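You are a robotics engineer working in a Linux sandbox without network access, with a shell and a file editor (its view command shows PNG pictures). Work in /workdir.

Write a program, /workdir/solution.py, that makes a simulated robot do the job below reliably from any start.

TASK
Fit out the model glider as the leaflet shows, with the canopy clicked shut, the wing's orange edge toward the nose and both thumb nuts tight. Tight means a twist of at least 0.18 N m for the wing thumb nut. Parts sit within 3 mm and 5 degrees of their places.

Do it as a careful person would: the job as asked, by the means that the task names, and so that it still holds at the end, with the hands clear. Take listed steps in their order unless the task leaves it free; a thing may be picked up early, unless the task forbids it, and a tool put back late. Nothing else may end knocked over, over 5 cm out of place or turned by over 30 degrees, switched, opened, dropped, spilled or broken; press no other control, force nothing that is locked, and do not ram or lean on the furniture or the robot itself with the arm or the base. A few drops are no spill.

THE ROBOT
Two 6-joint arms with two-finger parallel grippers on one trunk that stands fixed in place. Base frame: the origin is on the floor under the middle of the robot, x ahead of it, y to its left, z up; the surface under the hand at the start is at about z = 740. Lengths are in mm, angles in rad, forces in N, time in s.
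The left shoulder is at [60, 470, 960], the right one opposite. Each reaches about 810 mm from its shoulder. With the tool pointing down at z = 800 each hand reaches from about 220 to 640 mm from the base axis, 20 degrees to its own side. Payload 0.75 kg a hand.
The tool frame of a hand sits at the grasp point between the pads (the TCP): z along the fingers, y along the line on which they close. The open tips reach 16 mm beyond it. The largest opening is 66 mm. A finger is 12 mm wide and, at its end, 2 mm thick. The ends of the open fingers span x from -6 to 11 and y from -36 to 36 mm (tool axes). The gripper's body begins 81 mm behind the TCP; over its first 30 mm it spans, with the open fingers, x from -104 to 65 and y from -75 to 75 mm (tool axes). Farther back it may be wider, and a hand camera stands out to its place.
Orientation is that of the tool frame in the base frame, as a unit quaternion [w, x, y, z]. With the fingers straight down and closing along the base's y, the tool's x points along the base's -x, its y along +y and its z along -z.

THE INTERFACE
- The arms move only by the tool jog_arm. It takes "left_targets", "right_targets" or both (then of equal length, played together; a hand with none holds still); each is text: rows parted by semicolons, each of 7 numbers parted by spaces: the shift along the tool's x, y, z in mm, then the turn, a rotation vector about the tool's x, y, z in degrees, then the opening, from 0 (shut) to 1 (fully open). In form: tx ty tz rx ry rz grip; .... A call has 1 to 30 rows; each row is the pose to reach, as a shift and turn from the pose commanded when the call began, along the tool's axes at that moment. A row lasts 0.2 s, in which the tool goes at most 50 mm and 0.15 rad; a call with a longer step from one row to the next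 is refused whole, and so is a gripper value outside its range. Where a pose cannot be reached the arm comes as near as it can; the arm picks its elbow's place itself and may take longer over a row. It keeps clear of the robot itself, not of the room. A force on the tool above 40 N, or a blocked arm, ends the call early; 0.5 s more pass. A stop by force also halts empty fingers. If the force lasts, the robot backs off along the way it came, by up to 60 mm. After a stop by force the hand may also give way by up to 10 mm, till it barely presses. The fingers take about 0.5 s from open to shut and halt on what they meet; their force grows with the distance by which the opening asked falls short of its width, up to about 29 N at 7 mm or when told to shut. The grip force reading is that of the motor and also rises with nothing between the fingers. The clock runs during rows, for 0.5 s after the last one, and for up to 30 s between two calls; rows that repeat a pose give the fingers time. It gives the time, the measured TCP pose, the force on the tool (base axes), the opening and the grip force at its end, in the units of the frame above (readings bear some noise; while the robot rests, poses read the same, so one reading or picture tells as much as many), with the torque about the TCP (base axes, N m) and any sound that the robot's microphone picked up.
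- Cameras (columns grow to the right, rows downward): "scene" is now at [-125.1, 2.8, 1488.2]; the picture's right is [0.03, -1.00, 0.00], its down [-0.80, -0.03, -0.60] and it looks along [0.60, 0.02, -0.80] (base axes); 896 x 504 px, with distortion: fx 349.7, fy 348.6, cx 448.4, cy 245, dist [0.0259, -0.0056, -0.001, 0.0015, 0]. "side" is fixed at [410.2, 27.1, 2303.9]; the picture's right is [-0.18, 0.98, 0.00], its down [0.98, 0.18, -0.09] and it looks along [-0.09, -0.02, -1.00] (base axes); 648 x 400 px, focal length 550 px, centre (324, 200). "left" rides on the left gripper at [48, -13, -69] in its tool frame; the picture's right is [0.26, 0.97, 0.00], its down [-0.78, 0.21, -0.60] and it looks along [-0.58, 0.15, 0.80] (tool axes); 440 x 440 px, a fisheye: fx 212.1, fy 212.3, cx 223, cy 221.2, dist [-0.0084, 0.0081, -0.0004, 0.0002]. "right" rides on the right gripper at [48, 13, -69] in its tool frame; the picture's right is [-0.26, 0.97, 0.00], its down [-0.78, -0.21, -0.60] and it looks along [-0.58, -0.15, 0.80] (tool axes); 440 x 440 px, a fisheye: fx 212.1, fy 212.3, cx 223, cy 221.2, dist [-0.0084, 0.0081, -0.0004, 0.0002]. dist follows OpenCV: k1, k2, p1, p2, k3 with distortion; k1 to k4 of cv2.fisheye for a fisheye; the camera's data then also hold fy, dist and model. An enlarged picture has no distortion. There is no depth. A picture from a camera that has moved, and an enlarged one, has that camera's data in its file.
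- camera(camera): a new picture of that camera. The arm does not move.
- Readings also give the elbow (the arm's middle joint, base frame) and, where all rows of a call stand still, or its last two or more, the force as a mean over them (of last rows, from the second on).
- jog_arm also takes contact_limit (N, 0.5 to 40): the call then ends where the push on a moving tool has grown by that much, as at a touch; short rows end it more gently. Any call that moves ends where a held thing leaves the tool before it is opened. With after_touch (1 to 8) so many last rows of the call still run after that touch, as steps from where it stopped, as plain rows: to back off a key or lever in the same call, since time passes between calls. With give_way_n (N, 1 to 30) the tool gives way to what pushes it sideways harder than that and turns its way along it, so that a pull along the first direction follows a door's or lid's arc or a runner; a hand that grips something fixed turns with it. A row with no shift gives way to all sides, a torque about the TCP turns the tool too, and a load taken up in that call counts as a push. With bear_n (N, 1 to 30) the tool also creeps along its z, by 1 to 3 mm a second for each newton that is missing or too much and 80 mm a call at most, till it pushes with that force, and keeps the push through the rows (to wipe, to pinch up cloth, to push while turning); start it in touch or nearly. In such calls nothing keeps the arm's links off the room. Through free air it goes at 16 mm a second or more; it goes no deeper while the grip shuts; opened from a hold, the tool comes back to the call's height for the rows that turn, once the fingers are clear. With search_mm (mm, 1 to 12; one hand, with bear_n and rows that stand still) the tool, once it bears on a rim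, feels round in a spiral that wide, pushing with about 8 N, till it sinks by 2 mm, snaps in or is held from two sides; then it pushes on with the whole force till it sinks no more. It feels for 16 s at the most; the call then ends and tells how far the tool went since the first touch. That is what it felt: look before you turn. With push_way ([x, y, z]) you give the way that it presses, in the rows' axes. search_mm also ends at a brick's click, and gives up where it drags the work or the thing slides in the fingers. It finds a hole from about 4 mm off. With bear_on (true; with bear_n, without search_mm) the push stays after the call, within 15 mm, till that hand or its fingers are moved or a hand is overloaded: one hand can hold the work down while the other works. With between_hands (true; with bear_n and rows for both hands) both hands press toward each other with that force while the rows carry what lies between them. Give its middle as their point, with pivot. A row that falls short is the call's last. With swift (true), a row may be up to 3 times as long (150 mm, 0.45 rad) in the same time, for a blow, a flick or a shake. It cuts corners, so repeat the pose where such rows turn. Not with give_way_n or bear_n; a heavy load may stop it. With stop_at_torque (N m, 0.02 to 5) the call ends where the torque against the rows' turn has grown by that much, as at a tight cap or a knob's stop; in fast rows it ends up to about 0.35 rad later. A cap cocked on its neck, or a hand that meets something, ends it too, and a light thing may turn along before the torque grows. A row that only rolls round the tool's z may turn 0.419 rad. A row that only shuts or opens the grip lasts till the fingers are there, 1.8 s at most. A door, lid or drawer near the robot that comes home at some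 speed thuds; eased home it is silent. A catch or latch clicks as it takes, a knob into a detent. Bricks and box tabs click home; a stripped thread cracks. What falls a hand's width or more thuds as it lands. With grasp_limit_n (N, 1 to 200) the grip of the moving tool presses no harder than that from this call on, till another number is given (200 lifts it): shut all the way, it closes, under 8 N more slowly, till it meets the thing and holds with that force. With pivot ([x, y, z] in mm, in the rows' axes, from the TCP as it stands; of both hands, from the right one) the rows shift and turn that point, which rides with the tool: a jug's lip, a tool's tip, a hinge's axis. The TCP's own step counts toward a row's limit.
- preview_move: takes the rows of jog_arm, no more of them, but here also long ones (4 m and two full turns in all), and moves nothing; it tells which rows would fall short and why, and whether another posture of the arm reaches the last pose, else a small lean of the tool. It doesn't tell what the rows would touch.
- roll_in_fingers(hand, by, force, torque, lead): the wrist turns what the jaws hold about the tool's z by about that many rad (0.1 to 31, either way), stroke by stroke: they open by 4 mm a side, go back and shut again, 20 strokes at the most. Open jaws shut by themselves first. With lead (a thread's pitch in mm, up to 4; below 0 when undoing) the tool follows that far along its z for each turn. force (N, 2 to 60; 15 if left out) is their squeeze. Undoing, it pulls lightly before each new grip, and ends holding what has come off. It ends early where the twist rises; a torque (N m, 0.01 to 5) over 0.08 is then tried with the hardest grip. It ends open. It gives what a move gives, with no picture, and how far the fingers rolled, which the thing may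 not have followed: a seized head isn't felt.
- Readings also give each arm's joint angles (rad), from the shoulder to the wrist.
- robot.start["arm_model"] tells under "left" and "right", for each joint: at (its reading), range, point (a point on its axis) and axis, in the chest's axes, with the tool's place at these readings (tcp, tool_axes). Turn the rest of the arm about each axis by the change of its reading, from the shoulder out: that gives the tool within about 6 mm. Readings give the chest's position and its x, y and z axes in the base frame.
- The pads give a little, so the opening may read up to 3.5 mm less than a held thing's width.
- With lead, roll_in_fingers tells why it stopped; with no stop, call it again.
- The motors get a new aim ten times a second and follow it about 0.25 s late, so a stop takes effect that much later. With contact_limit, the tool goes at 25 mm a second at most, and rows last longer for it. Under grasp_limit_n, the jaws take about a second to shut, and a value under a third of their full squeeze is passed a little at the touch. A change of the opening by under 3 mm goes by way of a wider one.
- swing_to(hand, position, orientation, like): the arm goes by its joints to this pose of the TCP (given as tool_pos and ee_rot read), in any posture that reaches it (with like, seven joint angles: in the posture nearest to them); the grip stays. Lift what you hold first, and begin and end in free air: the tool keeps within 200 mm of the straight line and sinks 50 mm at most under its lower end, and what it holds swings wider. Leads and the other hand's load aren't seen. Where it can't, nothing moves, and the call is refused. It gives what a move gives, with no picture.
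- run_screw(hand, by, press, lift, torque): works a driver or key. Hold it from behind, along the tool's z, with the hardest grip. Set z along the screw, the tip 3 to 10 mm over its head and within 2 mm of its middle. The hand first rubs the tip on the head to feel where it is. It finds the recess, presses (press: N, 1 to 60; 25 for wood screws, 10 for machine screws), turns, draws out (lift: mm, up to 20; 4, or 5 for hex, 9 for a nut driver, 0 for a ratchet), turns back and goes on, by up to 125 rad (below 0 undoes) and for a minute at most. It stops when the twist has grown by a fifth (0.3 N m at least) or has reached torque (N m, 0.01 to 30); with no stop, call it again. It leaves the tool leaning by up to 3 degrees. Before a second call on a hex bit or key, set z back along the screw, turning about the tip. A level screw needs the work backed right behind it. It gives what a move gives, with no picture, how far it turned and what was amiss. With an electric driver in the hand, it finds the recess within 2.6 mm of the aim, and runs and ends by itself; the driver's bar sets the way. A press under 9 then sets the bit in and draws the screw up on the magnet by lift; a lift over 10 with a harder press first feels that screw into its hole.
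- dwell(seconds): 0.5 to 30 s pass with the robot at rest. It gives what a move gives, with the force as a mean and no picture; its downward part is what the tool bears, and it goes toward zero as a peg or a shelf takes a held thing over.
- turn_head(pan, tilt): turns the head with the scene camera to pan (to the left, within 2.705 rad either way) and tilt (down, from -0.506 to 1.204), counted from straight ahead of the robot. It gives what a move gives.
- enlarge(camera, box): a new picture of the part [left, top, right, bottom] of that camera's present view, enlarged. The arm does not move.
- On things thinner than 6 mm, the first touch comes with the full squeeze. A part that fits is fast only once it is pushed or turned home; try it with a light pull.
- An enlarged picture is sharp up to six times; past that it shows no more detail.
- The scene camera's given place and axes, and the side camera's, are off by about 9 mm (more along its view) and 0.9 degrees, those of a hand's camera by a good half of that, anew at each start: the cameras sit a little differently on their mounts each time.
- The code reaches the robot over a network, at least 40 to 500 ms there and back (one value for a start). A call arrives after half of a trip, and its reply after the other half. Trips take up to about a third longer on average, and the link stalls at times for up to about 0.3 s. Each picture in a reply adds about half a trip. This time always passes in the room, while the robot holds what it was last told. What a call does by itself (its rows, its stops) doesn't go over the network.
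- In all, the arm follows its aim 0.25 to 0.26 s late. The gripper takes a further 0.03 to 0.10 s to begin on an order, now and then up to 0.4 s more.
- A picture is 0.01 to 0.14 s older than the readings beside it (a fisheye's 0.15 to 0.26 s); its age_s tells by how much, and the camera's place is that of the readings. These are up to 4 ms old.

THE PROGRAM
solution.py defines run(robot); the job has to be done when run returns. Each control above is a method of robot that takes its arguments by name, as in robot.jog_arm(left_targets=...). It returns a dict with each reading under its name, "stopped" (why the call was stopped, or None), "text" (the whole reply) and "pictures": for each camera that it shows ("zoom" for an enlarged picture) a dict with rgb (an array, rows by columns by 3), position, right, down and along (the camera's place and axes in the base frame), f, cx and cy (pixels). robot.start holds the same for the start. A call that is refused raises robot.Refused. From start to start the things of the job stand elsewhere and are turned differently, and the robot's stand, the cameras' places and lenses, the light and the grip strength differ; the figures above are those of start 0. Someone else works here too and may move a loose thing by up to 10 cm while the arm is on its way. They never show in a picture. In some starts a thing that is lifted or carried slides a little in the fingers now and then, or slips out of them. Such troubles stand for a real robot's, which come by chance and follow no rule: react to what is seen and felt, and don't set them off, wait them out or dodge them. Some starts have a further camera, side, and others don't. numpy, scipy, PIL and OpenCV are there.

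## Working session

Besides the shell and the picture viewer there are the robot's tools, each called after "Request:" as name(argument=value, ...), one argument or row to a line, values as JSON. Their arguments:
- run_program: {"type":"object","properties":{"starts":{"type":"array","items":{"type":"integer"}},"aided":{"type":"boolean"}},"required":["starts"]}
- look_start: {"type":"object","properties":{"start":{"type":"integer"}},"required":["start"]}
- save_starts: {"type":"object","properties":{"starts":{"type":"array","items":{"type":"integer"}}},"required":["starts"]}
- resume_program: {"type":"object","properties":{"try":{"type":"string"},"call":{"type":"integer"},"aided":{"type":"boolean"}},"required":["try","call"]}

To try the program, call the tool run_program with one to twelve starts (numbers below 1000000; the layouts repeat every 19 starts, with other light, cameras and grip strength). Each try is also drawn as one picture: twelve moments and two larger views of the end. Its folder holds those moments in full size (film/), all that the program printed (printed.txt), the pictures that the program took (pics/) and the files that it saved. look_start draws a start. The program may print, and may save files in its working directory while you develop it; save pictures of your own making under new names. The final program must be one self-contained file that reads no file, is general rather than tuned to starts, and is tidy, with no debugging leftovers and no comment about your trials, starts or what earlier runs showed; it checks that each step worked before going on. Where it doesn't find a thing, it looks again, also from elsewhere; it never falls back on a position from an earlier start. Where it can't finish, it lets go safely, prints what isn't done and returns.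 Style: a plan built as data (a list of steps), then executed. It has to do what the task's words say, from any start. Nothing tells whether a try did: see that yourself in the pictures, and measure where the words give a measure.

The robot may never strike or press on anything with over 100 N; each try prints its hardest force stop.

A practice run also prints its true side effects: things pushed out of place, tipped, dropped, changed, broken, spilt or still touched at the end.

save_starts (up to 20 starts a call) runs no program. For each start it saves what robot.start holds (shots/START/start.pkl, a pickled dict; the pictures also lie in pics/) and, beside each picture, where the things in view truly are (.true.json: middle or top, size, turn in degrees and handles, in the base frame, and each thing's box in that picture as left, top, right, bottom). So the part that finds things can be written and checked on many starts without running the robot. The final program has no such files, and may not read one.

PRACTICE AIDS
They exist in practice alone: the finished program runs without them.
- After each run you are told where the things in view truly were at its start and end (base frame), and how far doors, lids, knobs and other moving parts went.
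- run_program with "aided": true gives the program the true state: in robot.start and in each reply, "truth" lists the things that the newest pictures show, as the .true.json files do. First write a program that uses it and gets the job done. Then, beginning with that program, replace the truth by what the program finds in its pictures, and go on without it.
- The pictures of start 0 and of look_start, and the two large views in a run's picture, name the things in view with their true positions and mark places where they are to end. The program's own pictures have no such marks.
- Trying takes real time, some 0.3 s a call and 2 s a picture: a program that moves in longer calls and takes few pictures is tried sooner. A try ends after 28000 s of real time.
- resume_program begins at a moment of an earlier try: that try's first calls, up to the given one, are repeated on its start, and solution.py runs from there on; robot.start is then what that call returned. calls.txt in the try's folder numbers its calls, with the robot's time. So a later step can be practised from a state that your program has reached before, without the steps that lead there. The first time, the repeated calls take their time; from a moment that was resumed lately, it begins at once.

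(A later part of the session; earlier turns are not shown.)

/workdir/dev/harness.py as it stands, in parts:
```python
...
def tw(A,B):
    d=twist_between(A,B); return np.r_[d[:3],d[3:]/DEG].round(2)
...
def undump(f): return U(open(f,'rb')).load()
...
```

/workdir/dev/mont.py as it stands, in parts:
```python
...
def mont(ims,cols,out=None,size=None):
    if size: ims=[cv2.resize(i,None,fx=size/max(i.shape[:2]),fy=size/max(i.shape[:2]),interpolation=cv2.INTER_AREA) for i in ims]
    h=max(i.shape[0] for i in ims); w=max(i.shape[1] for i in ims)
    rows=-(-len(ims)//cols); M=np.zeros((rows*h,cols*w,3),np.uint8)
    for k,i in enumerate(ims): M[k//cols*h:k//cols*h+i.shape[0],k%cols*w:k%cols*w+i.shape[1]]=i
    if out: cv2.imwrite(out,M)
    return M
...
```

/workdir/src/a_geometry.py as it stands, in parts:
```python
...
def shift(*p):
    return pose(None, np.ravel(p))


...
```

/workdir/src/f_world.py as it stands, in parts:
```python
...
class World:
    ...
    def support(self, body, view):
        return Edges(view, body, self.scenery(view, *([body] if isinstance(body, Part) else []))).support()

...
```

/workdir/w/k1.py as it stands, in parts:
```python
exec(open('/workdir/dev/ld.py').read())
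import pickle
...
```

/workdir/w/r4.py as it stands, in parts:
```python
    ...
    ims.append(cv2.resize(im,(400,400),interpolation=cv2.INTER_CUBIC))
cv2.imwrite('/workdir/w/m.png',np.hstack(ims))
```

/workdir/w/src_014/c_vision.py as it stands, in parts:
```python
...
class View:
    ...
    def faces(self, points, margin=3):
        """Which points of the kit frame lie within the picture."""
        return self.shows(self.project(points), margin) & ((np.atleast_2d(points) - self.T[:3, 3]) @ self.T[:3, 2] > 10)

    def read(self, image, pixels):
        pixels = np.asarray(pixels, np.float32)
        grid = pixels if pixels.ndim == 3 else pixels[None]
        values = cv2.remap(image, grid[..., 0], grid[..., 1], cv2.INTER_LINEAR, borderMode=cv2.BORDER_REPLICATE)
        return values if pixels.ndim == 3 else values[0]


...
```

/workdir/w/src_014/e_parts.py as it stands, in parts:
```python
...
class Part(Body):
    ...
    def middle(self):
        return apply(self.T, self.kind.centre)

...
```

```bash
cd /workdir; cat src/k_nuts.py src/l_plan.py; cat dev/harness.py dev/wrap.py dev/mix.py dev/full.py dev/part.py dev/lg.sh
```

```text
# ---------------------------------------------------------------- tightening the nuts

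STROKE_ANGLES = np.arange(0, 720, 7.5) * DEG
LONGEST_STROKE = 270 * DEG
NUT_WIDTH = 25.5
NUT_OPENING = 44.0
NUT_PITCH = 1.0
NUT_TURNS = 8
# The twist that is asked for, and the most that the joints' friction adds to its reading, in N m.
TIGHT = 0.18
FRICTION = 0.18


def plan_strokes(world, nut):
    """The hand, and its poses in the seat's frame, for the longest stroke that turns a nut clockwise."""
    relief, axes, options = world.relief(nut), world.seat_pose(nut.seat), []
    for hand, lean in itertools.product(world.hands.values(), np.arange(-42, 43, 6) * DEG):
        # The nut lies on the wrist's roll axis, which runs beside the middle of the fingertips.
        grips = np.array([shift(0, 0, 10) @ turn(Z, -a) @ turn(Y, np.pi + lean) @ shift(TIP[0, 3], 0, 0) for a in STROKE_ANGLES])
        good = np.isfinite(working_cost(hand, axes @ grips, (NUT_WIDTH, NUT_OPENING), relief))
        good[1:] &= np.abs(np.diff(hand.calibration.joints(axes @ grips), axis=0)).max(1) < 0.5
        for run in np.split(np.arange(len(good)), np.flatnonzero(~good)):
            run = run[good[run]]
            spare = max(len(run) - 1 - round(LONGEST_STROKE / STROKE_ANGLES[1]), 0)
            run = run[spare // 2:len(run) - (spare + 1) // 2]
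            if len(run) > 4:
                options.append((np.log(len(run)) - 2.5 * abs(lean) - 0.02 * strain(hand, axes @ grips[run]).mean(), hand, grips[run]))
    if not options:
        raise Trouble("no hand can turn the nut")
    return max(options, key=lambda o: o[0])[1:]


def pull_tight(hand, axes):
    """Turns a nut that resists on in small steps. Tells whether it is tight, allowing for the friction in the readings."""
    before = 0.0
    for _ in range(12):
        twist = hand.twist(axes[:3, 2])
        if twist > TIGHT + FRICTION + 0.06 or min(twist, before) > TIGHT + FRICTION:
            return True
        before = twist
        if hand.wring(axes[:3, 3], axes[:3, 2], 0.025):
            break
    return False


def turn_nut(world, hand, seat, grips, out):
    """One stroke: grips the nut, turns it till it resists or the stroke ends, and opens.

    Returns how many of the stroke's poses were passed, and whether the nut is tight.
    """
    axes = world.seat_pose(seat, out)
    hand.settle(axes @ grips[0], unit((axes @ grips[0])[:3, 1]), 1.0, 3)
    hand.grip(0)
    if not NUT_WIDTH - 5 < hand.gap < NUT_WIDTH + 3:
        raise Trouble("the fingers missed the nut")
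    path = hand.calibration.joints(axes @ grips)
    path += hand.joints - path[0]
    stopped = hand.follow(path[1:], step=7 if out > 1.2 else 3, free=False, stop_at_torque=0.15)
    resists = stopped or hand.twist(Z) > FRICTION + 0.08
    tight = bool(resists) and hand.gap > NUT_WIDTH - 8 and pull_tight(hand, axes @ shift(0, 0, 10))
    passed = np.abs(path - hand.joints).max(1).argmin() + 1
    hand.grip(NUT_OPENING)
    world.disturb()
    return passed, tight


def tighten(world, seat):
    """Screws a nut down stroke by stroke, watching it sink, and pulls it tight."""
    if not occupant(world, seat):
        fit_to_seat(world, seat)
    nut, out, unseen = occupant(world, seat), None, 0
    hand, grips = plan_strokes(world, nut)
    make_way_for(world, hand)
    travel(world, hand, world.seat_pose(seat, 22) @ grips[0], opening=NUT_OPENING, rest=1)
    for _ in range(int(NUT_TURNS * 2 * np.pi / STROKE_ANGLES[len(grips) - 1]) + 4):
        seen = measure_seating(world, hand, nut)
        unseen = 0 if seen.support > 0.3 else unseen + 1
        if unseen > 1:
            nut.lose(nut.middle())
            raise Trouble("the nut isn't on its stud")
        out = np.clip(seen.out, 0, seat.rest + 1) if out is None else np.clip(seen.out, max(out - 1, 0), out + 0.5)
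        hand.go(world.seat_pose(seat, out + 1) @ grips[0], step=7, rest=1)
        passed, tight = turn_nut(world, hand, seat, grips, out)
        out = max(out - NUT_PITCH * STROKE_ANGLES[passed - 1] / (2 * np.pi), 0)
        if tight:
            break
        hand.follow(hand.calibration.joints(world.seat_pose(seat, out + 2) @ grips[:passed][::-1]), step=7, rest=1)
    hand.go(raised(hand.pose(), 30), step=10)
    hand.grip(FULL_GAP)
    if not tight:
        raise Trouble("the nut doesn't get tight")
    if min(out, measure_seating(world, hand, nut).out) > 1.5:
        raise Trouble("the nut jams above the wing")
# ---------------------------------------------------------------- the plan

SADDLE = ((0, -5, DECK),)
CANOPY_TOP = ((0, 65, DECK + 32), (0, 95, DECK + 32))
WING_MIDDLE = ((0, -5, DECK + 9),)

BLOCK_SEATS = [Seat(name, shift(0, y, DECK), 8, spot=(0, 0, 24)) for name, y in (("ballast", 132.5), ("battery", 96.5), ("logger", 58.5))]
CANOPY_SEAT = Seat("canopy", shift(0, 94.5, DECK), 8, overrun=9, spot=(0, 0, 32))
NOSE_SEAT = Seat("nose", shift(0, 172, AXIS) @ turn(X, -90 * DEG), 24, overrun=7, props=SADDLE)
TAILPLANE_SEAT = Seat("tailplane", shift(0, -153, DECK), 20, rest=3, overrun=0, spot=(0, 0, 8), props=CANOPY_TOP)
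FIN_SEAT = Seat("fin", shift(0, -153, DECK + 8), 12, overrun=3, props=CANOPY_TOP)
WING_SEAT = Seat("wing", shift(0, -5, DECK), 24, rest=10, overrun=0, spot=(0, 0, 9))
NUT_SEATS = [Seat("nut", shift(x, -5, DECK + 9), 15, rest=5, overrun=1) for x in (30, -30)]
SENSOR_SEATS = [Seat("sensor", shift(x, 3, DECK + 1), 8, props=CANOPY_TOP + WING_MIDDLE) for x in (152, -152)]


def recover(world):
    """Frees the hands after a step went wrong and makes sure of the glider's place."""
    for hand in world.hands.values():
        hand.relax()
        if hand.holding and hand.gap < max(2.0, 0.5 * hand.held_gap):
            hand.holding.lose(hand.pose()[:3, 3])
            hand.holding = None
        if not hand.holding:
            hand.grip(max(hand.opening, min(hand.gap + 12, FULL_GAP)))
        if hand.pose()[2, 3] < 130:
            hand.go(raised(hand.pose(), 35), step=10)
    for hand in world.hands.values():
        if hand.holding:
            make_way_for(world, hand)
            set_down(world, hand)
    world.disturb(5, 3)
    find_glider(world)


def clear_the_way(world, seats):
    """Moves the loose parts that would be hard to get at once some seats are filled."""
    def pick_cost(part, relief):
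        return min(grasp_costs(hand, part.kind, part.T[None], relief, 10)[0].min() for hand in world.hands.values())

    to_come = [Body(KINDS[seat.name].shape, world.seat_pose(seat)) for seat in seats]
    for part in [p for p in world.parts if p.name in ("nut", "sensor")]:
        for _ in range(4):
            find_parts(world, [part])
            later = Relief(world.standing(part) + to_come, world.base)
            if pick_cost(part, later) <= pick_cost(part, world.relief(part)) + 1.5:
                break
            spots, costs = staging_poses(part.kind, later)
            route = plan_route(world, part, spots)
            if route and pick_up(world, part, route):
                set_down(world, route.hand, plan_place(route.hand, spots, costs, later))


def check_canopy(world):
    """Shuts the canopy again if it has been heard to spring open."""
    if not canopy_is_shut(world):
        fit_to_seat(world, CANOPY_SEAT)


def withdraw(world):
    for hand in world.hands.values():
        park(world, hand)


Step = namedtuple("Step", "title skill arguments", defaults=((),))

PLAN = [
    Step("find the kit", find_kit),
    Step("see where the parts lie", survey),
    *[Step(f"put the {seat.name} in its pocket", fit_to_seat, (seat,)) for seat in BLOCK_SEATS],
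    Step("click the canopy shut", fit_to_seat, (CANOPY_SEAT,)),
    Step("push the nose onto its peg", fit_to_seat, (NOSE_SEAT,)),
    Step("see that the canopy is still shut", check_canopy),
    Step("clear the way for tail and wing", clear_the_way, ([TAILPLANE_SEAT, FIN_SEAT, WING_SEAT],)),
    Step("put the tailplane on its pins", fit_to_seat, (TAILPLANE_SEAT,)),
    Step("push the fin on", fit_to_seat, (FIN_SEAT,)),
    Step("put the wing on its studs", fit_to_seat, (WING_SEAT,)),
    Step("put the far thumb nut on", fit_to_seat, (NUT_SEATS[0],)),
    Step("tighten the far thumb nut", tighten, (NUT_SEATS[0],)),
    Step("put the near thumb nut on", fit_to_seat, (NUT_SEATS[1],)),
    Step("tighten the near thumb nut", tighten, (NUT_SEATS[1],)),
    Step("bring the far wingtip within reach", bring_within_reach, (SENSOR_SEATS[0],)),
    Step("put the far wingtip sensor in", fit_to_seat, (SENSOR_SEATS[0],)),
    Step("put the near wingtip sensor in", fit_to_seat, (SENSOR_SEATS[1],)),
    Step("see that the canopy is shut at the end", check_canopy),
    Step("take the hands clear", withdraw),
]
ATTEMPTS = 4


def attempt(world, skill, *arguments):
    """Runs a skill. Returns what went wrong, if anything did."""
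    try:
        skill(world, *arguments)
    except Exception as trouble:
        return str(trouble) or type(trouble).__name__
    return None


def carry_out(world, step):
    """Tries a step till it works, tidying up after each failure. Returns the last trouble if it never does."""
    for _ in range(ATTEMPTS):
        trouble = attempt(world, step.skill, *step.arguments)
        if not trouble:
            break
        print(f"Couldn't {step.title}: {trouble}.")
        if world.base is not None:
            attempt(world, recover)
    return trouble


def run(robot):
    world = World(robot)
    for number, step in enumerate(PLAN):
        if carry_out(world, step):
            attempt(world, withdraw)
            print("Not done: " + "; ".join(left.title for left in PLAN[number:-1]) + ".")
            return
    print("The glider is fitted out.")
import os, pickle, time, json, glob, sys, traceback
np.set_printoptions(precision=2,suppress=True,linewidth=250)
START=int(os.path.basename(os.getcwd()).split('start')[-1].split('_')[0]) if 'start' in os.path.basename(os.getcwd()) else 0
LOG=None; ROB=None
def log(*a):
    global LOG
    if LOG is None: LOG=open('log.txt','a',buffering=1)
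    print('[%d %.0f]'%(ROB.n,ROB.t) if ROB else '',*[round(x,2) if isinstance(x,float) else x for x in a],file=LOG)
class Rec:
    def __init__(s,robot,n=0):
        global ROB
        s.r=robot; s.start=robot.start; s.Refused=robot.Refused; s.n=n; s.t=0; s.calls=[]; ROB=s; s.wall=0
    def __getattr__(s,n):
        f=getattr(s.r,n)
        def g(**k):
            t=time.time(); s.n+=1; r=f(**k); s.wall+=time.time()-t; s.t=r.get('t',s.t); s.calls.append((s.n,n,k,{a:b for a,b in r.items() if a!='pictures'}))
            if r['stopped']: log('STOPPED',n,r['stopped'])
            for line in r['text'].split('\n'):
                if n not in('camera','enlarge') and not line.startswith(('t:','left','right','chest','head','stop')): log('TEXT',line[:400])
            return r
        return g
    def save(s): pickle.dump(s.calls,open('calls.pkl','wb'))
def draw(view,counted,bodies,scale=1,most=500):
    im=cv2.resize(view.rgb[...,::-1],None,fx=scale,fy=scale,interpolation=cv2.INTER_CUBIC)
    for b in counted:
        e=Edges(view,b,bodies,most)
        if not len(e.uv): continue
        t=e.matches()
        for u,tt in zip(e.uv,t):
            x,y=((u+.5)*scale).astype(int); im[y:y+1+(scale>1),x:x+1+(scale>1)]=(0,255,0) if tt>.3 else (255,0,255)
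    return im
def tw(A,B):
    d=twist_between(A,B); return np.r_[d[:3],d[3:]/DEG].round(2)
def _vget(s): d=dict(s.__dict__); d.pop('signal',None); d['rgb']=cv2.imencode('.png',d['rgb'])[1]; return d
def _vset(s,d): s.__dict__.update(d); s.rgb=cv2.imdecode(s.rgb,1); s.signal=cv2.GaussianBlur(s.rgb.astype(np.float32) @ CHANNELS.T, (0, 0), 0.6)
View.__getstate__=_vget; View.__setstate__=_vset
class P(pickle.Pickler):
    def persistent_id(s,o):
        if isinstance(o,Rec): return 'robot'
        if isinstance(o,Kind): return 'kind:'+[k for k,v in KINDS.items() if v is o][0]
        if isinstance(o,Shape):
            for k,v in KINDS.items():
                if v.shape is o: return 'shape:'+k
            for k in('TABLE','BOARD','FUSELAGE'):
                if globals()[k] is o: return 'g:'+k
        if isinstance(o,type) and globals().get(o.__name__) is o and o.__module__==World.__module__: return 'g:'+o.__name__
class U(pickle.Unpickler):
    def persistent_load(s,i):
        if i=='robot': return ROB
        a,b=i.split(':'); return globals()[b] if a=='g' else KINDS[b] if a=='kind' else KINDS[b].shape
def dump(o,f): P(open(f,'wb')).dump(o)
def undump(f): return U(open(f,'rb')).load()
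NAMES={'nose ballast':'ballast','model battery':'battery','flight logger':'logger','canopy':'canopy','wing thumb nut':'nut','wingtip sensor':'sensor'}
def true_things(K): return json.load(open(glob.glob(f'/workdir/shots/{K%19}/pics/*scene.true.json')[0]))['things']
def true_board(K): return np.array([x for x in true_things(K) if 'board' in x['name']][0]['centre'][:2]+[752.])
def true_parts(K):
    th=json.load(open(glob.glob(f'/workdir/shots/{K%19}/pics/*scene.true.json')[0]))['things']; B=[x for x in th if 'board' in x['name']][0]['centre']; out=[]
    for t in th:
        if t['name'] in NAMES:
            p=Part(NAMES[t['name']]); p.T=shift(np.array(t['centre'])-[B[0],B[1],752])@turn(Z,(t['yaw']+(30 if p.name=='sensor' else 90))*DEG)@shift(-p.kind.centre); p.tilt=t['tilt']; out.append(p)
    return out


import functools
def safe(f):
    def g(*a,**k):
        try: return f(*a,**k)
        except Exception as e: log('DEVERR',repr(e)[:100])
    return g
@safe
def ck(o,name):
    os.makedirs('ck',exist_ok=True); dump(o,'ck/%s%04d.pkl'%(name,ROB.n if ROB else 0))
def jpg(name,im): os.makedirs('ck',exist_ok=True); cv2.imwrite('ck/%04d_%s.jpg'%(ROB.n,name),im,[cv2.IMWRITE_JPEG_QUALITY,88])
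def r1(v): return '['+' '.join('%.1f'%x for x in np.ravel(v)).replace('-0.0','0').replace('.0','')+']'
def r2(v): return '['+' '.join('%.2f'%x for x in np.ravel(v)).replace('0.','.')+']'
LASTZOOM=[None]
_zoom=World.zoom
def zoom(world,*a,**k): LASTZOOM[0]=_zoom(world,*a,**k); return LASTZOOM[0]
World.zoom=zoom
_look=World.look
def look(world,hand,view=None,**k):
    view=view or world.snap(hand); ck((world,hand.side,view),'look'); LASTZOOM[0]=view
    T0=hand.pose(); H0=hand.hold
    view=_look(world,hand,view,**k)
    @safe
    def rest():
        log('see',hand.side[0],'d',r1(tw(T0,hand.pose())),'fus',r1(tw(shift(10,0,0),world.fuselage.T)[[0,1,5]]),'sup',world.seen and float(world.seen),
            *(['hold',r1(tw(hand.pose()@H0,hand.held_pose())),hand.hold_support] if hand.holding else []))
        ck((world,hand.side,view,LASTZOOM[0] if hand.holding else None),'seen')
    rest()
    return view
World.look=look
def fx(hand): return r1(hand.force)
def wrap_log(owner,name,fmt,pre=None):
    f=getattr(owner,name) if isinstance(owner,type) else globals()[name]
    def g(*a,**k):
        if pre: safe(pre)(*a,**k)
        t=time.process_time(); r=f(*a,**k); dt=time.process_time()-t; m=safe(fmt)(r,*a,**k)
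        if m is not None: log(name,*m,*(['%.0fs'%dt] if dt>4 else []))
        return r
    setattr(owner,name,g) if isinstance(owner,type) else globals().__setitem__(name,g)
def lie(p): return None if p.T is None else r1(p.middle())+' up'+r2(p.T[2,:3])
def shot(world,part,view,tag):
    if part.T is not None and view is not None: jpg(tag+'_'+part.name,draw(view,[part],world.scenery(view,part),2))
wrap_log(None,'recognise',lambda r,w,p,v,pl:(shot(w,p,v,'rec'),(p.name,r1(pl),float(r),lie(p)))[1],lambda w,p,v,pl:ck((w,p,v,pl),'rec_'+p.name))
wrap_log(None,'confirm',lambda r,w,h,p:(shot(w,p,LASTZOOM[0],'con'),ck((w,p,LASTZOOM[0]),'con'),(p.name,r,lie(p),p.T is not None and w.support(p,LASTZOOM[0])))[2])
wrap_log(None,'plan_route',lambda r,w,p,g:(p.name,None) if r is None else (p.name,float(r.cost),r.hand.side,'z',r2(r.pick[:3,2]),'w',r.grasp.width,'stage',None if r.staging is None else r1(r.staging[:3,3])+r2(r.staging[2,:3])))
wrap_log(None,'pick_up',lambda r,w,p,ro:(p.name,r,'gap',ro.hand.gap,fx(ro.hand)))
wrap_log(None,'set_down',lambda r,w,h,*a:(h.side,))
wrap_log(None,'press_on',lambda r,*a:(r.side,r1(r.pose()[:3,3]),'z',r2(r.pose()[:3,2]),fx(r)))
wrap_log(None,'plan_strokes',lambda r,*a:(r[0].side,len(r[1]),'lean',round(angle_between(r[1][0][:3,2],-Z)/DEG)))
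wrap_log(None,'turn_nut',lambda r,w,h,s,g,o:('out',float(o),r))
wrap_log(None,'swing_glider',lambda r,w,a:(a/DEG,))
def _ms(r,w,h,p):
    home=p.T; p.T=r.T; safe(shot)(w,p,LASTZOOM[0],'seat'); p.T=home; ck((w,p,LASTZOOM[0]),'seat')
    return (p.name,'sup %.2f out %.1f beside %.1f turned %.1f'%r[:4])
wrap_log(None,'measure_seating',_ms)
def ms(m): return (r1(m.offset()),'rot',r1(tw(m.target(m.out()),m.hand.pose())[3:]),'F',fx(m.hand))
for n in('look','line_up','try_mouth','feel_for_mouth','push_home','back_off'): wrap_log(Mating,n,lambda r,m,*a:ms(m))
wrap_log(Hand,'push',lambda r,h,way,d,**k:(h.side[0],float(d),r1(h.pose()[:3,3]),fx(h)))
wrap_log(Hand,'creep',lambda r,h,T,*a,**k:(h.side[0],r1(tw(T,h.pose())),fx(h)) if r else None)
wrap_log(Hand,'grip',lambda r,h,o,**k:(float(o),h.gap,r1(h.pose()[:3,3])))
wrap_log(Hand,'twist',lambda r,h,a:(r,'gap',h.gap,r1(h.pose()[:3,3]),'yaw %.3f'%np.arctan2(*h.pose()[1::-1,1]),fx(h)))
@safe
def report(world):
    for t in true_parts(START):
        ps=[p for p in world.parts if p.name==t.name and p.T is not None]
        p=min(ps,key=lambda p:np.linalg.norm(p.middle()-t.middle())) if ps else None
        log('FOUND',t.name,'tilt',t.tilt,*(('MISSING',) if p is None else (r1(p.middle()-t.middle()),'tilt',round(angle_between(p.T[:3,2],Z)/DEG))))
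def cheat(world):
    for t in true_parts(START):
        p=[p for p in world.parts if p.name==t.name and p.T is None][0]; p.T=t.T
        if t.tilt>45: p.T=p.kind.resting(-Z if t.tilt>150 else Y if p.name=='sensor' else X,0.4,*t.middle()[:2],0 if (np.abs(t.middle()[:2])<BOARD_HALF).all() else -12)
    for p in world.parts:
        if p.T is None: p.T=HOLDERS[p.name]
        p.holder=None
class TimeUp(BaseException): pass
LIMIT=[1e9]
_jog=Hand.jog
def jog(h,*a,**k):
    if ROB.t>LIMIT[0]: raise TimeUp()
    return _jog(h,*a,**k)
Hand.jog=jog
def attempt(world,skill,*a):
    try: skill(world,*a)
    except (Trouble,ROB.Refused) as e: log('TROUBLE',repr(e)); return str(e)
    except Exception as e: log('TROUBLE',traceback.format_exc()); return repr(e)[:80]
_carry_out=carry_out
def carry_out(world,step):
    log('=====',step.title); ck((world,step.title),'step')
    r=_carry_out(world,step)
    if step.title.startswith('see where'): report(world)
    ROB.save(); return r
_run=run
# the plan holds the unwrapped skills
PLAN=[s._replace(skill=globals()[s.skill.__name__]) for s in PLAN]
def run(robot):
    global PLAN,ATTEMPTS
    robot=Rec(robot); t0=time.time(); PLAN,ATTEMPTS,LIMIT[0]=choose(PLAN)
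    try: _run(robot)
    except TimeUp: log('TIME UP'); print('time up')
    finally: robot.save(); log('wall',time.time()-t0,robot.wall,time.process_time())
def only(plan,*words,find=False):
    keep=[s for s in plan[2:-1] if any(w in s.title for w in words)]
    return plan[:1]+(plan[1:2] if find else [Step('cheat',cheat)])+keep+plan[-1:]
def choose(plan): return (only(plan,'canopy','wing','nut') if START%19 in (14,5,9) else plan),3,2400
def choose(plan): return plan,3,2900
def only(plan,*words,find=False):
    keep=[s for s in plan[2:-1] if any(w in s.title for w in words)]
    return plan[:1]+(plan[1:2] if find else [Step('cheat',cheat)])+keep+plan[-1:]
def choose(plan): return (only(plan,'put the wing','far thumb') if START==0 else only(plan,'canopy shut','put the wing','wingtip')),2,1500
#!/bin/bash
grep -v -E "TEXT stop" /workdir/runs/$1/log.txt | sed -E 's/ +/ /g; s/; the commanded pose is now the measured one/; CMD=M/; s/jog_arm stopped in //; s/ \(the readings are from after the stop\)//; s/np.float64//g'
```

```bash
cd /workdir; dev/lg.sh 014_start55 | grep -E "=====|TROUBLE|TEXT|STOPPED|measure_seating|plan_route" | cut -c1-220 | head -120
```

```text
[0 0] ===== find the kit
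[10 18] ===== see where the parts lie
[24 49] ===== put the ballast in its pocket
[24 49] plan_route ballast 0.33 left z [-.00 .00 -1.00] w 26 stage None
[55 93] measure_seating ballast sup 0.82 out 0.0 beside 0.2 turned 2.5
[55 93] ===== put the battery in its pocket
[55 93] plan_route battery 0.3 left z [-.00 .00 -1.00] w 26 stage None
[90 146] measure_seating battery sup 0.86 out 0.4 beside 0.2 turned 0.7
[90 146] ===== put the logger in its pocket
[90 146] plan_route logger 5.9 left z [-.47 -.53 -.71] w 28 stage [-90 380 0][.00 .00 1.00]
[112 183] plan_route logger 0.47 left z [-.05 .12 -.99] w 26 stage None
[145 230] measure_seating logger sup 0.80 out 1.1 beside 0.5 turned 0.7
[145 230] ===== click the canopy shut
[145 230] plan_route canopy 0.21 left z [-.26 .02 -.97] w 40 stage None
[149 235] plan_route canopy 0.05 left z [-.13 .01 -.99] w 40 stage None
[173 290] STOPPED row 3 (left hand): it sank and bears again, or is held from two sides; CMD=M
[173 290] TEXT the left tool went since the first touch: [-3.4, 0.8, -7.6]
[173 290] TEXT heard: snap
[184 300] measure_seating canopy sup 0.92 out 0.2 beside 0.1 turned 0.5
[184 300] ===== push the nose onto its peg
[184 300] plan_route nose 0.0 left z [-.00 -.00 -1.00] w 32 stage None
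[219 354] STOPPED row 3 (left hand): it sank and bears again, or is held from two sides; CMD=M
[219 354] TEXT the left tool went since the first touch: [0.1, -7.9, -1.1]
[237 380] measure_seating nose sup 0.77 out -0.3 beside 0.3 turned 1.9
[237 380] ===== see that the canopy is still shut
[237 380] ===== clear the way for tail and wing
[237 380] ===== put the tailplane on its pins
[237 380] plan_route tailplane 0.25 right z [-.00 -.00 -1.00] w 46 stage None
[269 443] STOPPED row 3 (right hand): it sank and bears again, or is held from two sides; CMD=M
[269 443] TEXT the right tool went since the first touch: [-5.2, -2.9, -19.3]
[282 456] measure_seating tailplane sup 0.87 out 0.8 beside 0.2 turned 1.8
[282 456] ===== push the fin on
[282 456] plan_route fin 0.34 right z [.00 .00 -1.00] w 13 stage None
[324 522] measure_seating fin sup 0.69 out -0.2 beside 0.2 turned 0.2
[324 522] ===== put the wing on its studs
[324 522] plan_route wing 1.09 right z [.00 -.13 -.99] w 56 stage None
[357 579] measure_seating wing sup 0.88 out -0.0 beside 0.1 turned 0.1
[357 579] ===== put the far thumb nut on
[357 579] plan_route nut 0.18 right z [-.07 -.25 -.97] w 25.5 stage None
[357 579] plan_route nut 0.11 right z [.02 -.04 -1.00] w 25.5 stage None
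[382 624] STOPPED row 3 (right hand): it sank and bears again, or is held from two sides; CMD=M
[382 624] TEXT the right tool went since the first touch: [-3.2, -1.3, -8.6]
[393 635] measure_seating nut sup 0.75 out 5.0 beside 0.5 turned 0.5
[393 635] ===== tighten the far thumb nut
[396 639] measure_seating nut sup 0.75 out 5.4 beside 0.6 turned 0.4
[408 668] measure_seating nut sup 0.72 out 4.8 beside 0.6 turned 0.3
[417 693] measure_seating nut sup 0.73 out 4.0 beside 0.6 turned 0.3
[429 723] measure_seating nut sup 0.72 out 3.4 beside 0.6 turned 0.4
[441 751] measure_seating nut sup 0.72 out 2.5 beside 0.7 turned 0.5
[452 781] measure_seating nut sup 0.73 out 1.6 beside 0.6 turned 0.4
[463 809] measure_seating nut sup 0.70 out 0.8 beside 0.5 turned 0.4
[476 848] measure_seating nut sup 0.71 out 0.3 beside 0.7 turned 0.5
[487 884] measure_seating nut sup 0.70 out -0.4 beside 0.6 turned 0.5
[492 900] STOPPED row 22 (right hand): the torque grew by the amount asked; CMD=M
[502 910] measure_seating nut sup 0.73 out -1.1 beside 0.7 turned 0.6
[502 910] ===== put the near thumb nut on
[502 910] plan_route nut 0.18 right z [-.07 -.25 -.97] w 25.5 stage None
[537 962] measure_seating nut sup 0.74 out 4.9 beside 0.6 turned 0.1
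[537 962] ===== tighten the near thumb nut
[540 968] measure_seating nut sup 0.76 out 5.6 beside 0.3 turned 0.3
[552 995] measure_seating nut sup 0.73 out 5.3 beside 0.2 turned 0.3
[564 1021] measure_seating nut sup 0.75 out 4.0 beside 0.4 turned 0.1
[576 1048] measure_seating nut sup 0.73 out 3.4 beside 0.4 turned 0.2
[588 1074] measure_seating nut sup 0.74 out 2.7 beside 0.4 turned 0.2
[600 1102] measure_seating nut sup 0.73 out 1.8 beside 0.3 turned 0.4
[612 1128] measure_seating nut sup 0.73 out 1.1 beside 0.2 turned 0.3
[624 1166] measure_seating nut sup 0.73 out 0.3 beside 0.2 turned 0.1
[645 1212] measure_seating nut sup 0.73 out -0.6 beside 0.2 turned 0.1
[645 1212] ===== bring the far wingtip within reach
[645 1212] ===== put the far wingtip sensor in
[645 1212] plan_route sensor None
[645 1212] plan_route sensor 1.09 right z [-.29 -.25 -.92] w 17 stage None
[678 1278] STOPPED row 3 (right hand): it sank and bears again, or is held from two sides; CMD=M
[678 1278] TEXT the right tool went since the first touch: [-0.2, -0.3, -7.1]
[692 1294] measure_seating sensor sup 0.59 out 1.6 beside 0.4 turned 0.4
[696 1305] measure_seating sensor sup 0.66 out 0.0 beside 0.4 turned 0.4
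[696 1305] ===== put the near wingtip sensor in
[696 1305] plan_route sensor None
[696 1305] TROUBLE Trouble('no hand can bring the sensor to its place')
[703 1318] plan_route sensor None
[703 1318] TROUBLE Trouble('no hand can bring the sensor to its place')
[709 1328] plan_route sensor None
[709 1328] TROUBLE Trouble('no hand can bring the sensor to its place')
```

```bash
cd /workdir; ls runs/014_start55/ runs/014_start55/film; cat runs/014_start55/printed.txt | tail -20; cat dev/ld.py dev/mont.py
```

```text
runs/014_start55/:
calls.pkl
calls.txt
ck
film
film.png
log.txt
pics
printed.txt
solution.py

runs/014_start55/film:
00_0s.png
01_49s.png
02_86s.png
03_146s.png
04_202s.png
05_323s.png
06_446s.png
07_658s.png
08_770s.png
09_958s.png
10_1126s.png
11_1343s.png
Couldn't put the near wingtip sensor in: no hand can bring the sensor to its place.
Couldn't put the near wingtip sensor in: no hand can bring the sensor to its place.
Couldn't put the near wingtip sensor in: no hand can bring the sensor to its place.
Not done: put the near wingtip sensor in; see that the canopy is shut at the end.
# offline: src + harness in one namespace
import sys,glob,os
sys.path.insert(0,'/workdir/dev')
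for f in sorted(glob.glob('/workdir/src/*.py'))+['/workdir/dev/harness.py']: exec(compile(open(f).read(),f,'exec'))
from mont import mont
def log(*a): print(*[round(x,2) if isinstance(x,float) else x for x in a])
def pic(f):
    d=json.load(open(f[:-4]+'.json')); d['rgb']=cv2.imread(f)[...,::-1].copy(); return d
def replay_zoom(d,view):
    zs=[f for f in sorted(glob.glob(d+'/pics/*_zoom.json')) if np.linalg.norm(np.array(json.load(open(f))['position'])-view.given[:3,3])<.45]
    zs=[f[:-5]+'.png' for f in zs]
    def zoom(world,hand,v,point,span):
        c=View(pic(zs.pop(0) if len(zs)>1 else zs[0])); c.T,c.masks=v.T@inverse(v.given)@c.given,v.masks; World.lastzoom=c; return c
    World.zoom=zoom; return len(zs)
import sys, cv2, numpy as np
def mont(ims,cols,out=None,size=None):
    if size: ims=[cv2.resize(i,None,fx=size/max(i.shape[:2]),fy=size/max(i.shape[:2]),interpolation=cv2.INTER_AREA) for i in ims]
    h=max(i.shape[0] for i in ims); w=max(i.shape[1] for i in ims)
    rows=-(-len(ims)//cols); M=np.zeros((rows*h,cols*w,3),np.uint8)
    for k,i in enumerate(ims): M[k//cols*h:k//cols*h+i.shape[0],k%cols*w:k%cols*w+i.shape[1]]=i
    if out: cv2.imwrite(out,M)
    return M
if __name__=='__main__':
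    ims=[]
    for f in sys.argv[4:]:
        i=cv2.imread(f); cv2.putText(i,f.split('/')[-1][:-4],(3,14),0,0.5,(0,255,255),1); ims.append(i)
    mont(ims,int(sys.argv[2]),sys.argv[1],int(sys.argv[3]) or None)
```

```bash
cd /workdir; cat > w/q1.py <<'E'
exec(open('/workdir/dev/ld.py').read())
run=sys.argv[1]; name=sys.argv[2]; lo=int(sys.argv[3]); hi=int(sys.argv[4]); every=int(sys.argv[5])
ims=[]
for f in sorted(glob.glob(f'/workdir/runs/{run}/ck/seen*.pkl')):
    n=int(f[-8:-4])
    if not lo<=n<=hi: continue
    w,side,view,z=undump(f)
    p=[p for p in w.parts if p.name==name][0]
    if p.T is None: continue
    vis=view.faces(p.middle(),15)[0]
    s=w.support(p,view) if vis else None
    print(n,side,'fus',tw(shift(10,0,0),w.fuselage.T)[[0,1,5]],'vis',vis,s)
    if vis:
        im=view.rgb[...,::-1].copy(); cv2.putText(im,str(n),(5,20),0,.7,(0,255,255),2); ims.append(im)
mont(ims[::every][:12],4,'/workdir/w/m.png')
E
python3 w/q1.py 014_start55 nose 500 720 2
```

```text
501 right fus [  1.27 -25.31  -6.46] vis True 0.0
504 right fus [  1.15 -25.23  -6.47] vis False None
509 right fus [  1.14 -25.16  -6.47] vis False None
515 right fus [  1.25 -25.3   -6.45] vis True 0.0
519 right fus [  1.37 -25.28  -6.47] vis True 0.0
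527 right fus [  1.41 -25.26  -6.42] vis True 0.0
531 right fus [  1.59 -25.26  -6.38] vis True 0.0
536 right fus [  1.55 -25.11  -6.4 ] vis True 0.17787715283543365
539 right fus [  1.49 -25.36  -6.24] vis True 0.07586121605128875
551 right fus [  1.59 -26.41  -5.88] vis False None
563 right fus [  1.43 -27.25  -5.68] vis False None
575 right fus [  1.31 -28.3   -5.41] vis False None
587 right fus [  1.47 -28.66  -5.42] vis False None
599 right fus [  0.96 -30.4   -4.91] vis False None
611 right fus [  0.13 -31.94  -4.91] vis False None
623 right fus [ -0.02 -32.76  -4.76] vis False None
644 right fus [  0.78 -32.74  -4.84] vis False None
647 right fus [  0.78 -32.74  -4.84] vis False None
651 right fus [  0.78 -32.74  -4.84] vis False None
659 right fus [  0.53 -33.2   -4.86] vis True 0.1860084957761022
661 left fus [  0.17 -32.95  -4.79] vis True 0.2090325889256024
671 right fus [  0.89 -33.82  -4.89] vis False None
677 right fus [  1.76 -34.07  -4.61] vis False None
680 right fus [  2.41 -34.54  -4.27] vis False None
683 right fus [  2.37 -34.64  -4.23] vis False None
691 right fus [  3.3  -34.01  -4.42] vis True 0.23617335405798787
695 right fus [  2.54 -33.73  -4.47] vis True 0.18498854702345546
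703 right fus [  2.61 -34.33  -4.45] vis False None
709 right fus [  2.61 -34.11  -4.44] vis False None
715 right fus [  2.68 -34.31  -4.44] vis False None
```

```bash
cd /workdir; python3 w/q1.py 014_start55 nose 200 540 3; python3 dev/mont.py w/m2.png 3 640 runs/014_start55/film/0[6-9]*.png runs/014_start55/film/1*.png
```

```text
200 left fus [ 0.15 -0.49 -0.02] vis True 0.7909938446919028
202 right fus [ 0.3  -0.33 -0.07] vis False None
210 left fus [ 0.27  0.16 -0.08] vis True 0.9154525203676772
218 left fus [ 0.24  0.4  -0.17] vis True 0.7979548635529292
221 left fus [ 0.31  0.49 -0.14] vis True 0.8167523298079465
228 left fus [ 4.26  2.01 -2.63] vis True 0.8002001205073221
236 left fus [ 1.5  -5.92 -3.66] vis True 0.568185504053068
240 right fus [ 1.51 -5.96 -3.66] vis False None
244 right fus [ 1.51 -5.96 -3.66] vis False None
249 right fus [  2.99 -17.67  -2.9 ] vis False None
251 left fus [  2.99 -17.89  -2.94] vis True 0.0
260 right fus [  4.  -19.5  -3.3] vis False None
268 right fus [  4.15 -19.87  -3.35] vis False None
271 right fus [  3.62 -20.5   -4.11] vis False None
273 right fus [  3.71 -20.44  -4.16] vis False None
281 right fus [  3.68 -20.22  -4.2 ] vis False None
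285 right fus [  3.59 -20.24  -4.2 ] vis True 0.0
290 right fus [  3.5  -20.23  -4.19] vis True 0.0
298 right fus [  3.48 -20.53  -4.15] vis True 0.0
300 left fus [  3.78 -20.9   -4.18] vis True 0.0
308 right fus [  3.89 -20.91  -4.26] vis True 0.0
311 right fus [  4.03 -21.03  -4.25] vis True 0.0
315 right fus [  4.28 -21.19  -4.27] vis True 0.0
323 right fus [  4.48 -21.58  -4.32] vis True 0.0
327 right fus [  4.52 -21.56  -4.36] vis False None
330 right fus [  4.6  -21.51  -4.39] vis False None
337 right fus [  4.46 -21.9   -4.43] vis True 0.32582484008269835
340 right fus [  4.47 -22.03  -4.46] vis True 0.2701023511042495
347 right fus [  4.49 -22.15  -4.48] vis True 0.4275910554091911
351 right fus [  4.49 -22.3   -4.47] vis True 0.46768243512536584
356 right fus [  4.52 -22.1   -4.53] vis True 0.4018699327287307
359 right fus [  4.6  -21.78  -4.53] vis True 0.0
364 right fus [  4.6  -21.75  -4.54] vis True 0.0
369 right fus [  4.41 -21.77  -4.39] vis True 0.0
373 right fus [  4.45 -21.65  -4.39] vis True 0.0
381 right fus [  4.52 -21.75  -4.37] vis True 0.0
384 right fus [  4.2  -21.78  -4.43] vis True 0.0
387 right fus [  4.17 -21.8   -4.41] vis True 0.0
392 right fus [  4.15 -21.76  -4.47] vis True 0.0
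395 right fus [  4.35 -22.18  -4.58] vis True 0.327264417542024
407 right fus [  4.32 -22.37  -4.62] vis True 0.3919994129758886
416 right fus [  4.35 -22.47  -4.65] vis True 0.3492654540068013
428 right fus [  4.29 -22.8   -4.71] vis True 0.43302385605339483
440 right fus [  4.31 -22.82  -4.75] vis True 0.4755035620580357
451 right fus [  4.21 -22.9   -4.82] vis True 0.48128277777506767
462 right fus [  4.2  -22.97  -4.87] vis True 0.5416222886999886
475 right fus [  3.55 -23.45  -5.17] vis True 0.49440407582272994
486 right fus [  2.64 -24.04  -5.7 ] vis True 0.5737662632708048
501 right fus [  1.27 -25.31  -6.46] vis True 0.0
504 right fus [  1.15 -25.23  -6.47] vis False None
509 right fus [  1.14 -25.16  -6.47] vis False None
515 right fus [  1.25 -25.3   -6.45] vis True 0.0
519 right fus [  1.37 -25.28  -6.47] vis True 0.0
527 right fus [  1.41 -25.26  -6.42] vis True 0.0
531 right fus [  1.59 -25.26  -6.38] vis True 0.0
536 right fus [  1.55 -25.11  -6.4 ] vis True 0.17787715283543365
539 right fus [  1.49 -25.36  -6.24] vis True 0.07586121605128875
```

View /workdir/w/m2.png

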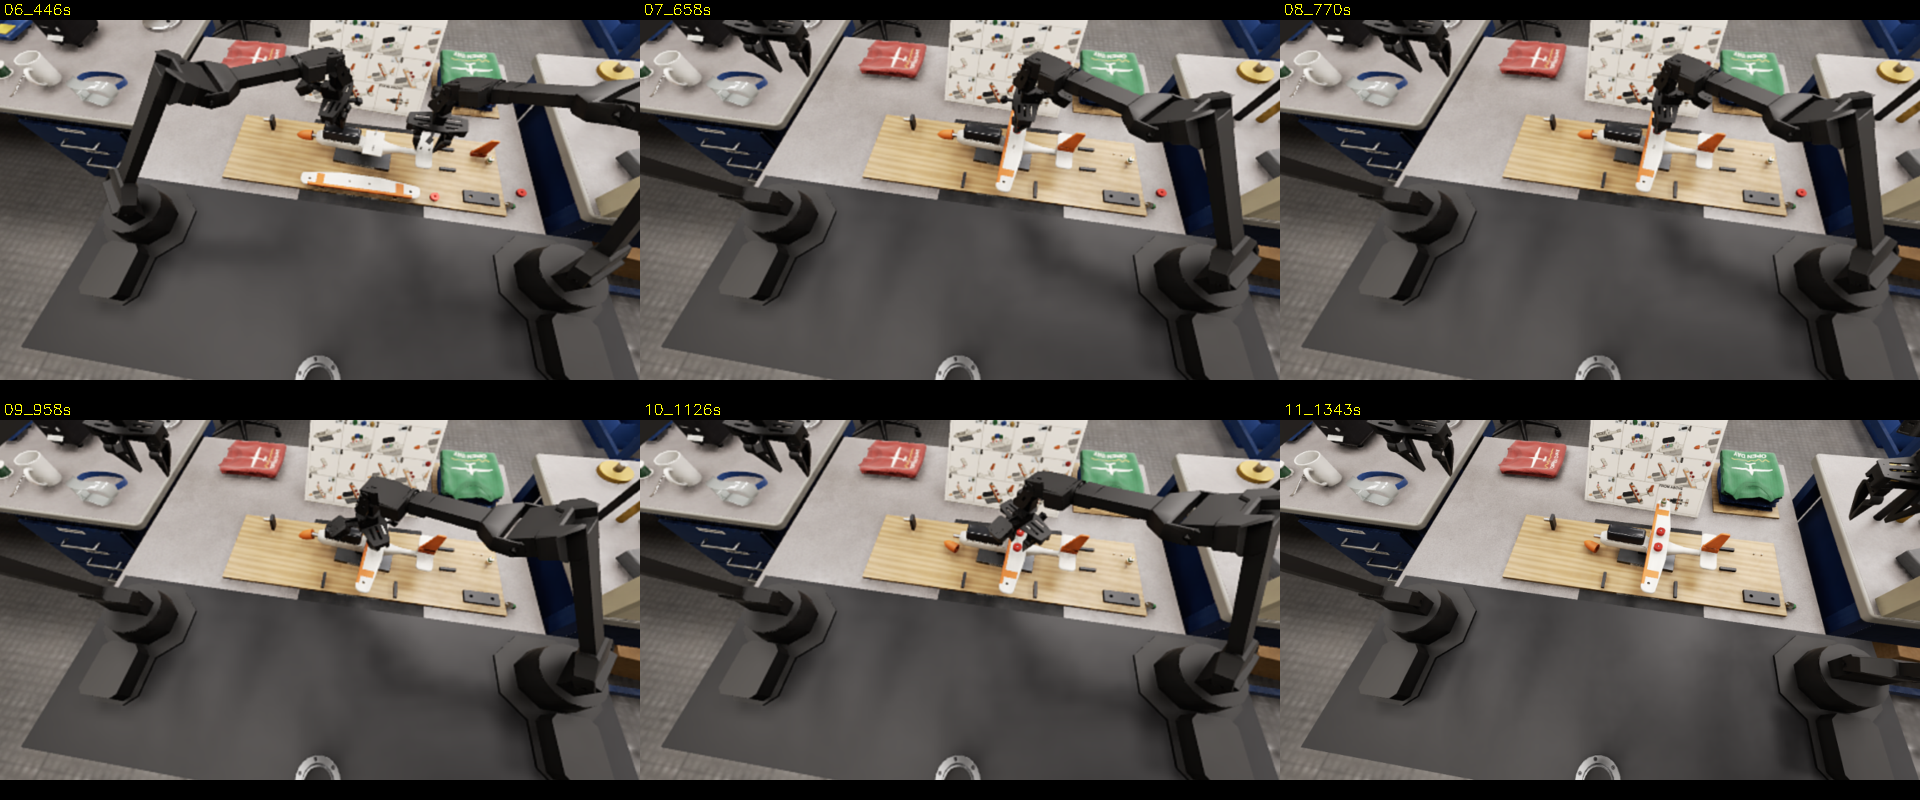

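```bash
cd /workdir; dev/lg.sh 014_start55 | awk -F'[][ ]' '$2>=196 && $2<=252' | cut -c1-200; ls runs/014_start55/ck | grep -E "seat_nose"
```

```text
[197 319] pick_up nose True gap 30.8 [0.1 0.4 -6.6]
[200 323] see l d [-0.3 0.1 0 0 0.1 0] fus [0.1 -0.5 0] sup 0.63 hold [-1 -0.9 0.6 -0.4 -0.1 -0.9] 0.8
[200 323] look [-1.4 -15.4 31.8] rot [-0.5 -0.4 -1.1] F [0.5 -1 3.2]
[202 328] see r d [-1.4 0.7 1.8 0.2 0.1 0.2] fus [0.3 -0.3 -0.1] sup 0.67
[204 332] creep r [-0.1 0.4 6.6 0.1 0.1 0.1] [0.6 -2.1 12.6]
[205 334] push r 4.0 [10.2 -4.6 78.5] [-2 -4.6 16]
[206 336] push r 4.0 [10.8 -4.1 78.6] [-2 -4.6 19]
[206 336] press_on right [10.8 -4.1 78.6] z [-.19 .34 -.92] [-2 -4.6 19]
[208 338] creep l [-0.1 -0.9 0.4 0.1 0.8 -0.1] [-8.5 5.7 1.5]
[210 338] see l d [-0.1 0 0 0 0 0] fus [0.3 0.2 -0.1] sup 0.66 hold [0.1 0 0 0 0.1 -0.1] 0.78
[210 338] look [1.2 -0.4 27.5] rot [0.2 1 0] F [-8.5 5.7 1.5]
[211 341] creep l [2.3 1.1 1 0.7 0.1 0.5] [-4.2 5.5 0.5]
[212 342] creep l [0.8 -0.6 0.9 0.3 0.6 0.1] [0.2 0.1 1]
[213 343] creep l [0.8 -0.6 0.8 0.3 0.6 0.1] [-0.1 -0.4 2.8]
[214 344] creep l [0.2 0 0.3 0.3 0.6 0.1] [3 -1.7 1.9]
[214 344] line_up [0.3 -0.2 26] rot [0.3 0.6 0.1] F [3 -1.7 1.9]
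[215 347] creep l [-1.3 3.9 -0.8 0.1 0.4 0.4] [-1.3 4 3.4]
[216 349] push l 4.0 [10.5 208 53.5] [-9.1 11.5 3.4]
[216 349] try_mouth [-0.6 0.7 22.4] rot [0.2 0.4 0.7] F [-9.1 11.5 3.4]
[218 349] see l d [-0.1 -0.1 0.1 0 0 0] fus [0.2 0.4 -0.2] sup 0.62 hold [-0.1 0 0.1 0 0.1 0.1] 0.82
[218 349] look [0.3 1 23.1] rot [0.3 0.6 0.9] F [-9.1 11.5 3.4]
[219 354] STOPPED row 3 (left hand): it sank and bears again, or is held from two sides; CMD=M
[219 354] TEXT the left tool went since the first touch: [0.1, -7.9, -1.1]
[219 354] feel_for_mouth [-1.1 1.8 14.8] rot [1.4 0.4 0.9] F [-8.1 11.4 4.5]
[221 354] see l d [0 0 -0.1 0 0 0] fus [0.3 0.5 -0.1] sup 0.49 hold [-0.2 0.5 2.7 -11.5 -0.5 -0.2] 0.69
[221 354] look [0.1 -0.5 15.6] rot [-10 0.1 0.7] F [-8.1 11.4 4.5]
[222 358] push l 10.0 [11.1 199.7 52.5] [-10.7 12.4 2.1]
[223 360] push l 10.0 [15.9 195.6 52.9] [-9.8 14.6 3.1]
[224 362] push l 9.99 [21.1 187.1 53.1] [-8.5 14.7 2.3]
[225 364] push l 1.46 [20.7 187.1 53.1] [-9.6 15.6 4]
[226 365] push l 7.0 [21.5 179.6 53.1] [-8.5 15 2.2]
[228 365] see l d [-0.1 -0.1 0 0 0 0] fus [4.3 2 -2.6] sup 0.24 hold [0.1 0 0.1 0.2 0.1 0.1] 0.76
[228 365] look [1.1 -1 -7.1] rot [-8.7 0.1 4.4] F [-8.5 15 2.2]
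[229 370] push_home [0 -1.2 -8.4] rot [-8.8 0.1 4.2] F [-1.2 1.7 1.5]
[230 371] grip 54.8 54.8 [22.3 178.8 53.1]
[232 374] grip 66.0 65.9 [21.4 179.8 95.9]
[235 380] grip 66.0 65.6 [10.7 -1.4 146.1]
[236 380] see l d [-0.1 0 0.2 0 0 0] fus [1.5 -5.9 -3.7] sup 0.37
[237 380] measure_seating nose sup 0.77 out -0.3 beside 0.3 turned 1.9
[237 380] ===== see that the canopy is still shut
[237 380] ===== clear the way for tail and wing
[237 380] ===== put the tailplane on its pins
[237 380] plan_route tailplane 0.25 right z [-.00 -.00 -1.00] w 46 stage None
[240 390] see r d [0 0.1 -0.3 0.1 0 -0.1] fus [1.5 -6 -3.7] sup None
[241 390] confirm tailplane True [40.4 -270 14.2] up[.00 .00 1.00] 0.83
[244 394] see r d [0.2 0.4 0.4 0 -0.1 0] fus [1.5 -6 -3.7] sup None
[245 397] grip 0.0 44.8 [39.7 -267.9 12.8]
[246 398] pick_up tailplane True gap 44.8 [-0.6 -1.6 -5.4]
[249 401] see r d [-0.3 -0.1 0.4 0 0.1 0] fus [3 -17.7 -2.9] sup 0.68 hold [0.1 -0.1 0 0 -0.1 0] 0.83
[249 401] look [-6.6 12.5 41.4] rot [-0.1 0 -0.3] F [-6.7 -6.2 -0.1]
[251 407] see l d [0.1 0.5 0.1 0.1 0 0.1] fus [3 -17.9 -2.9] sup 0.69
0237_seat_nose.jpg
```

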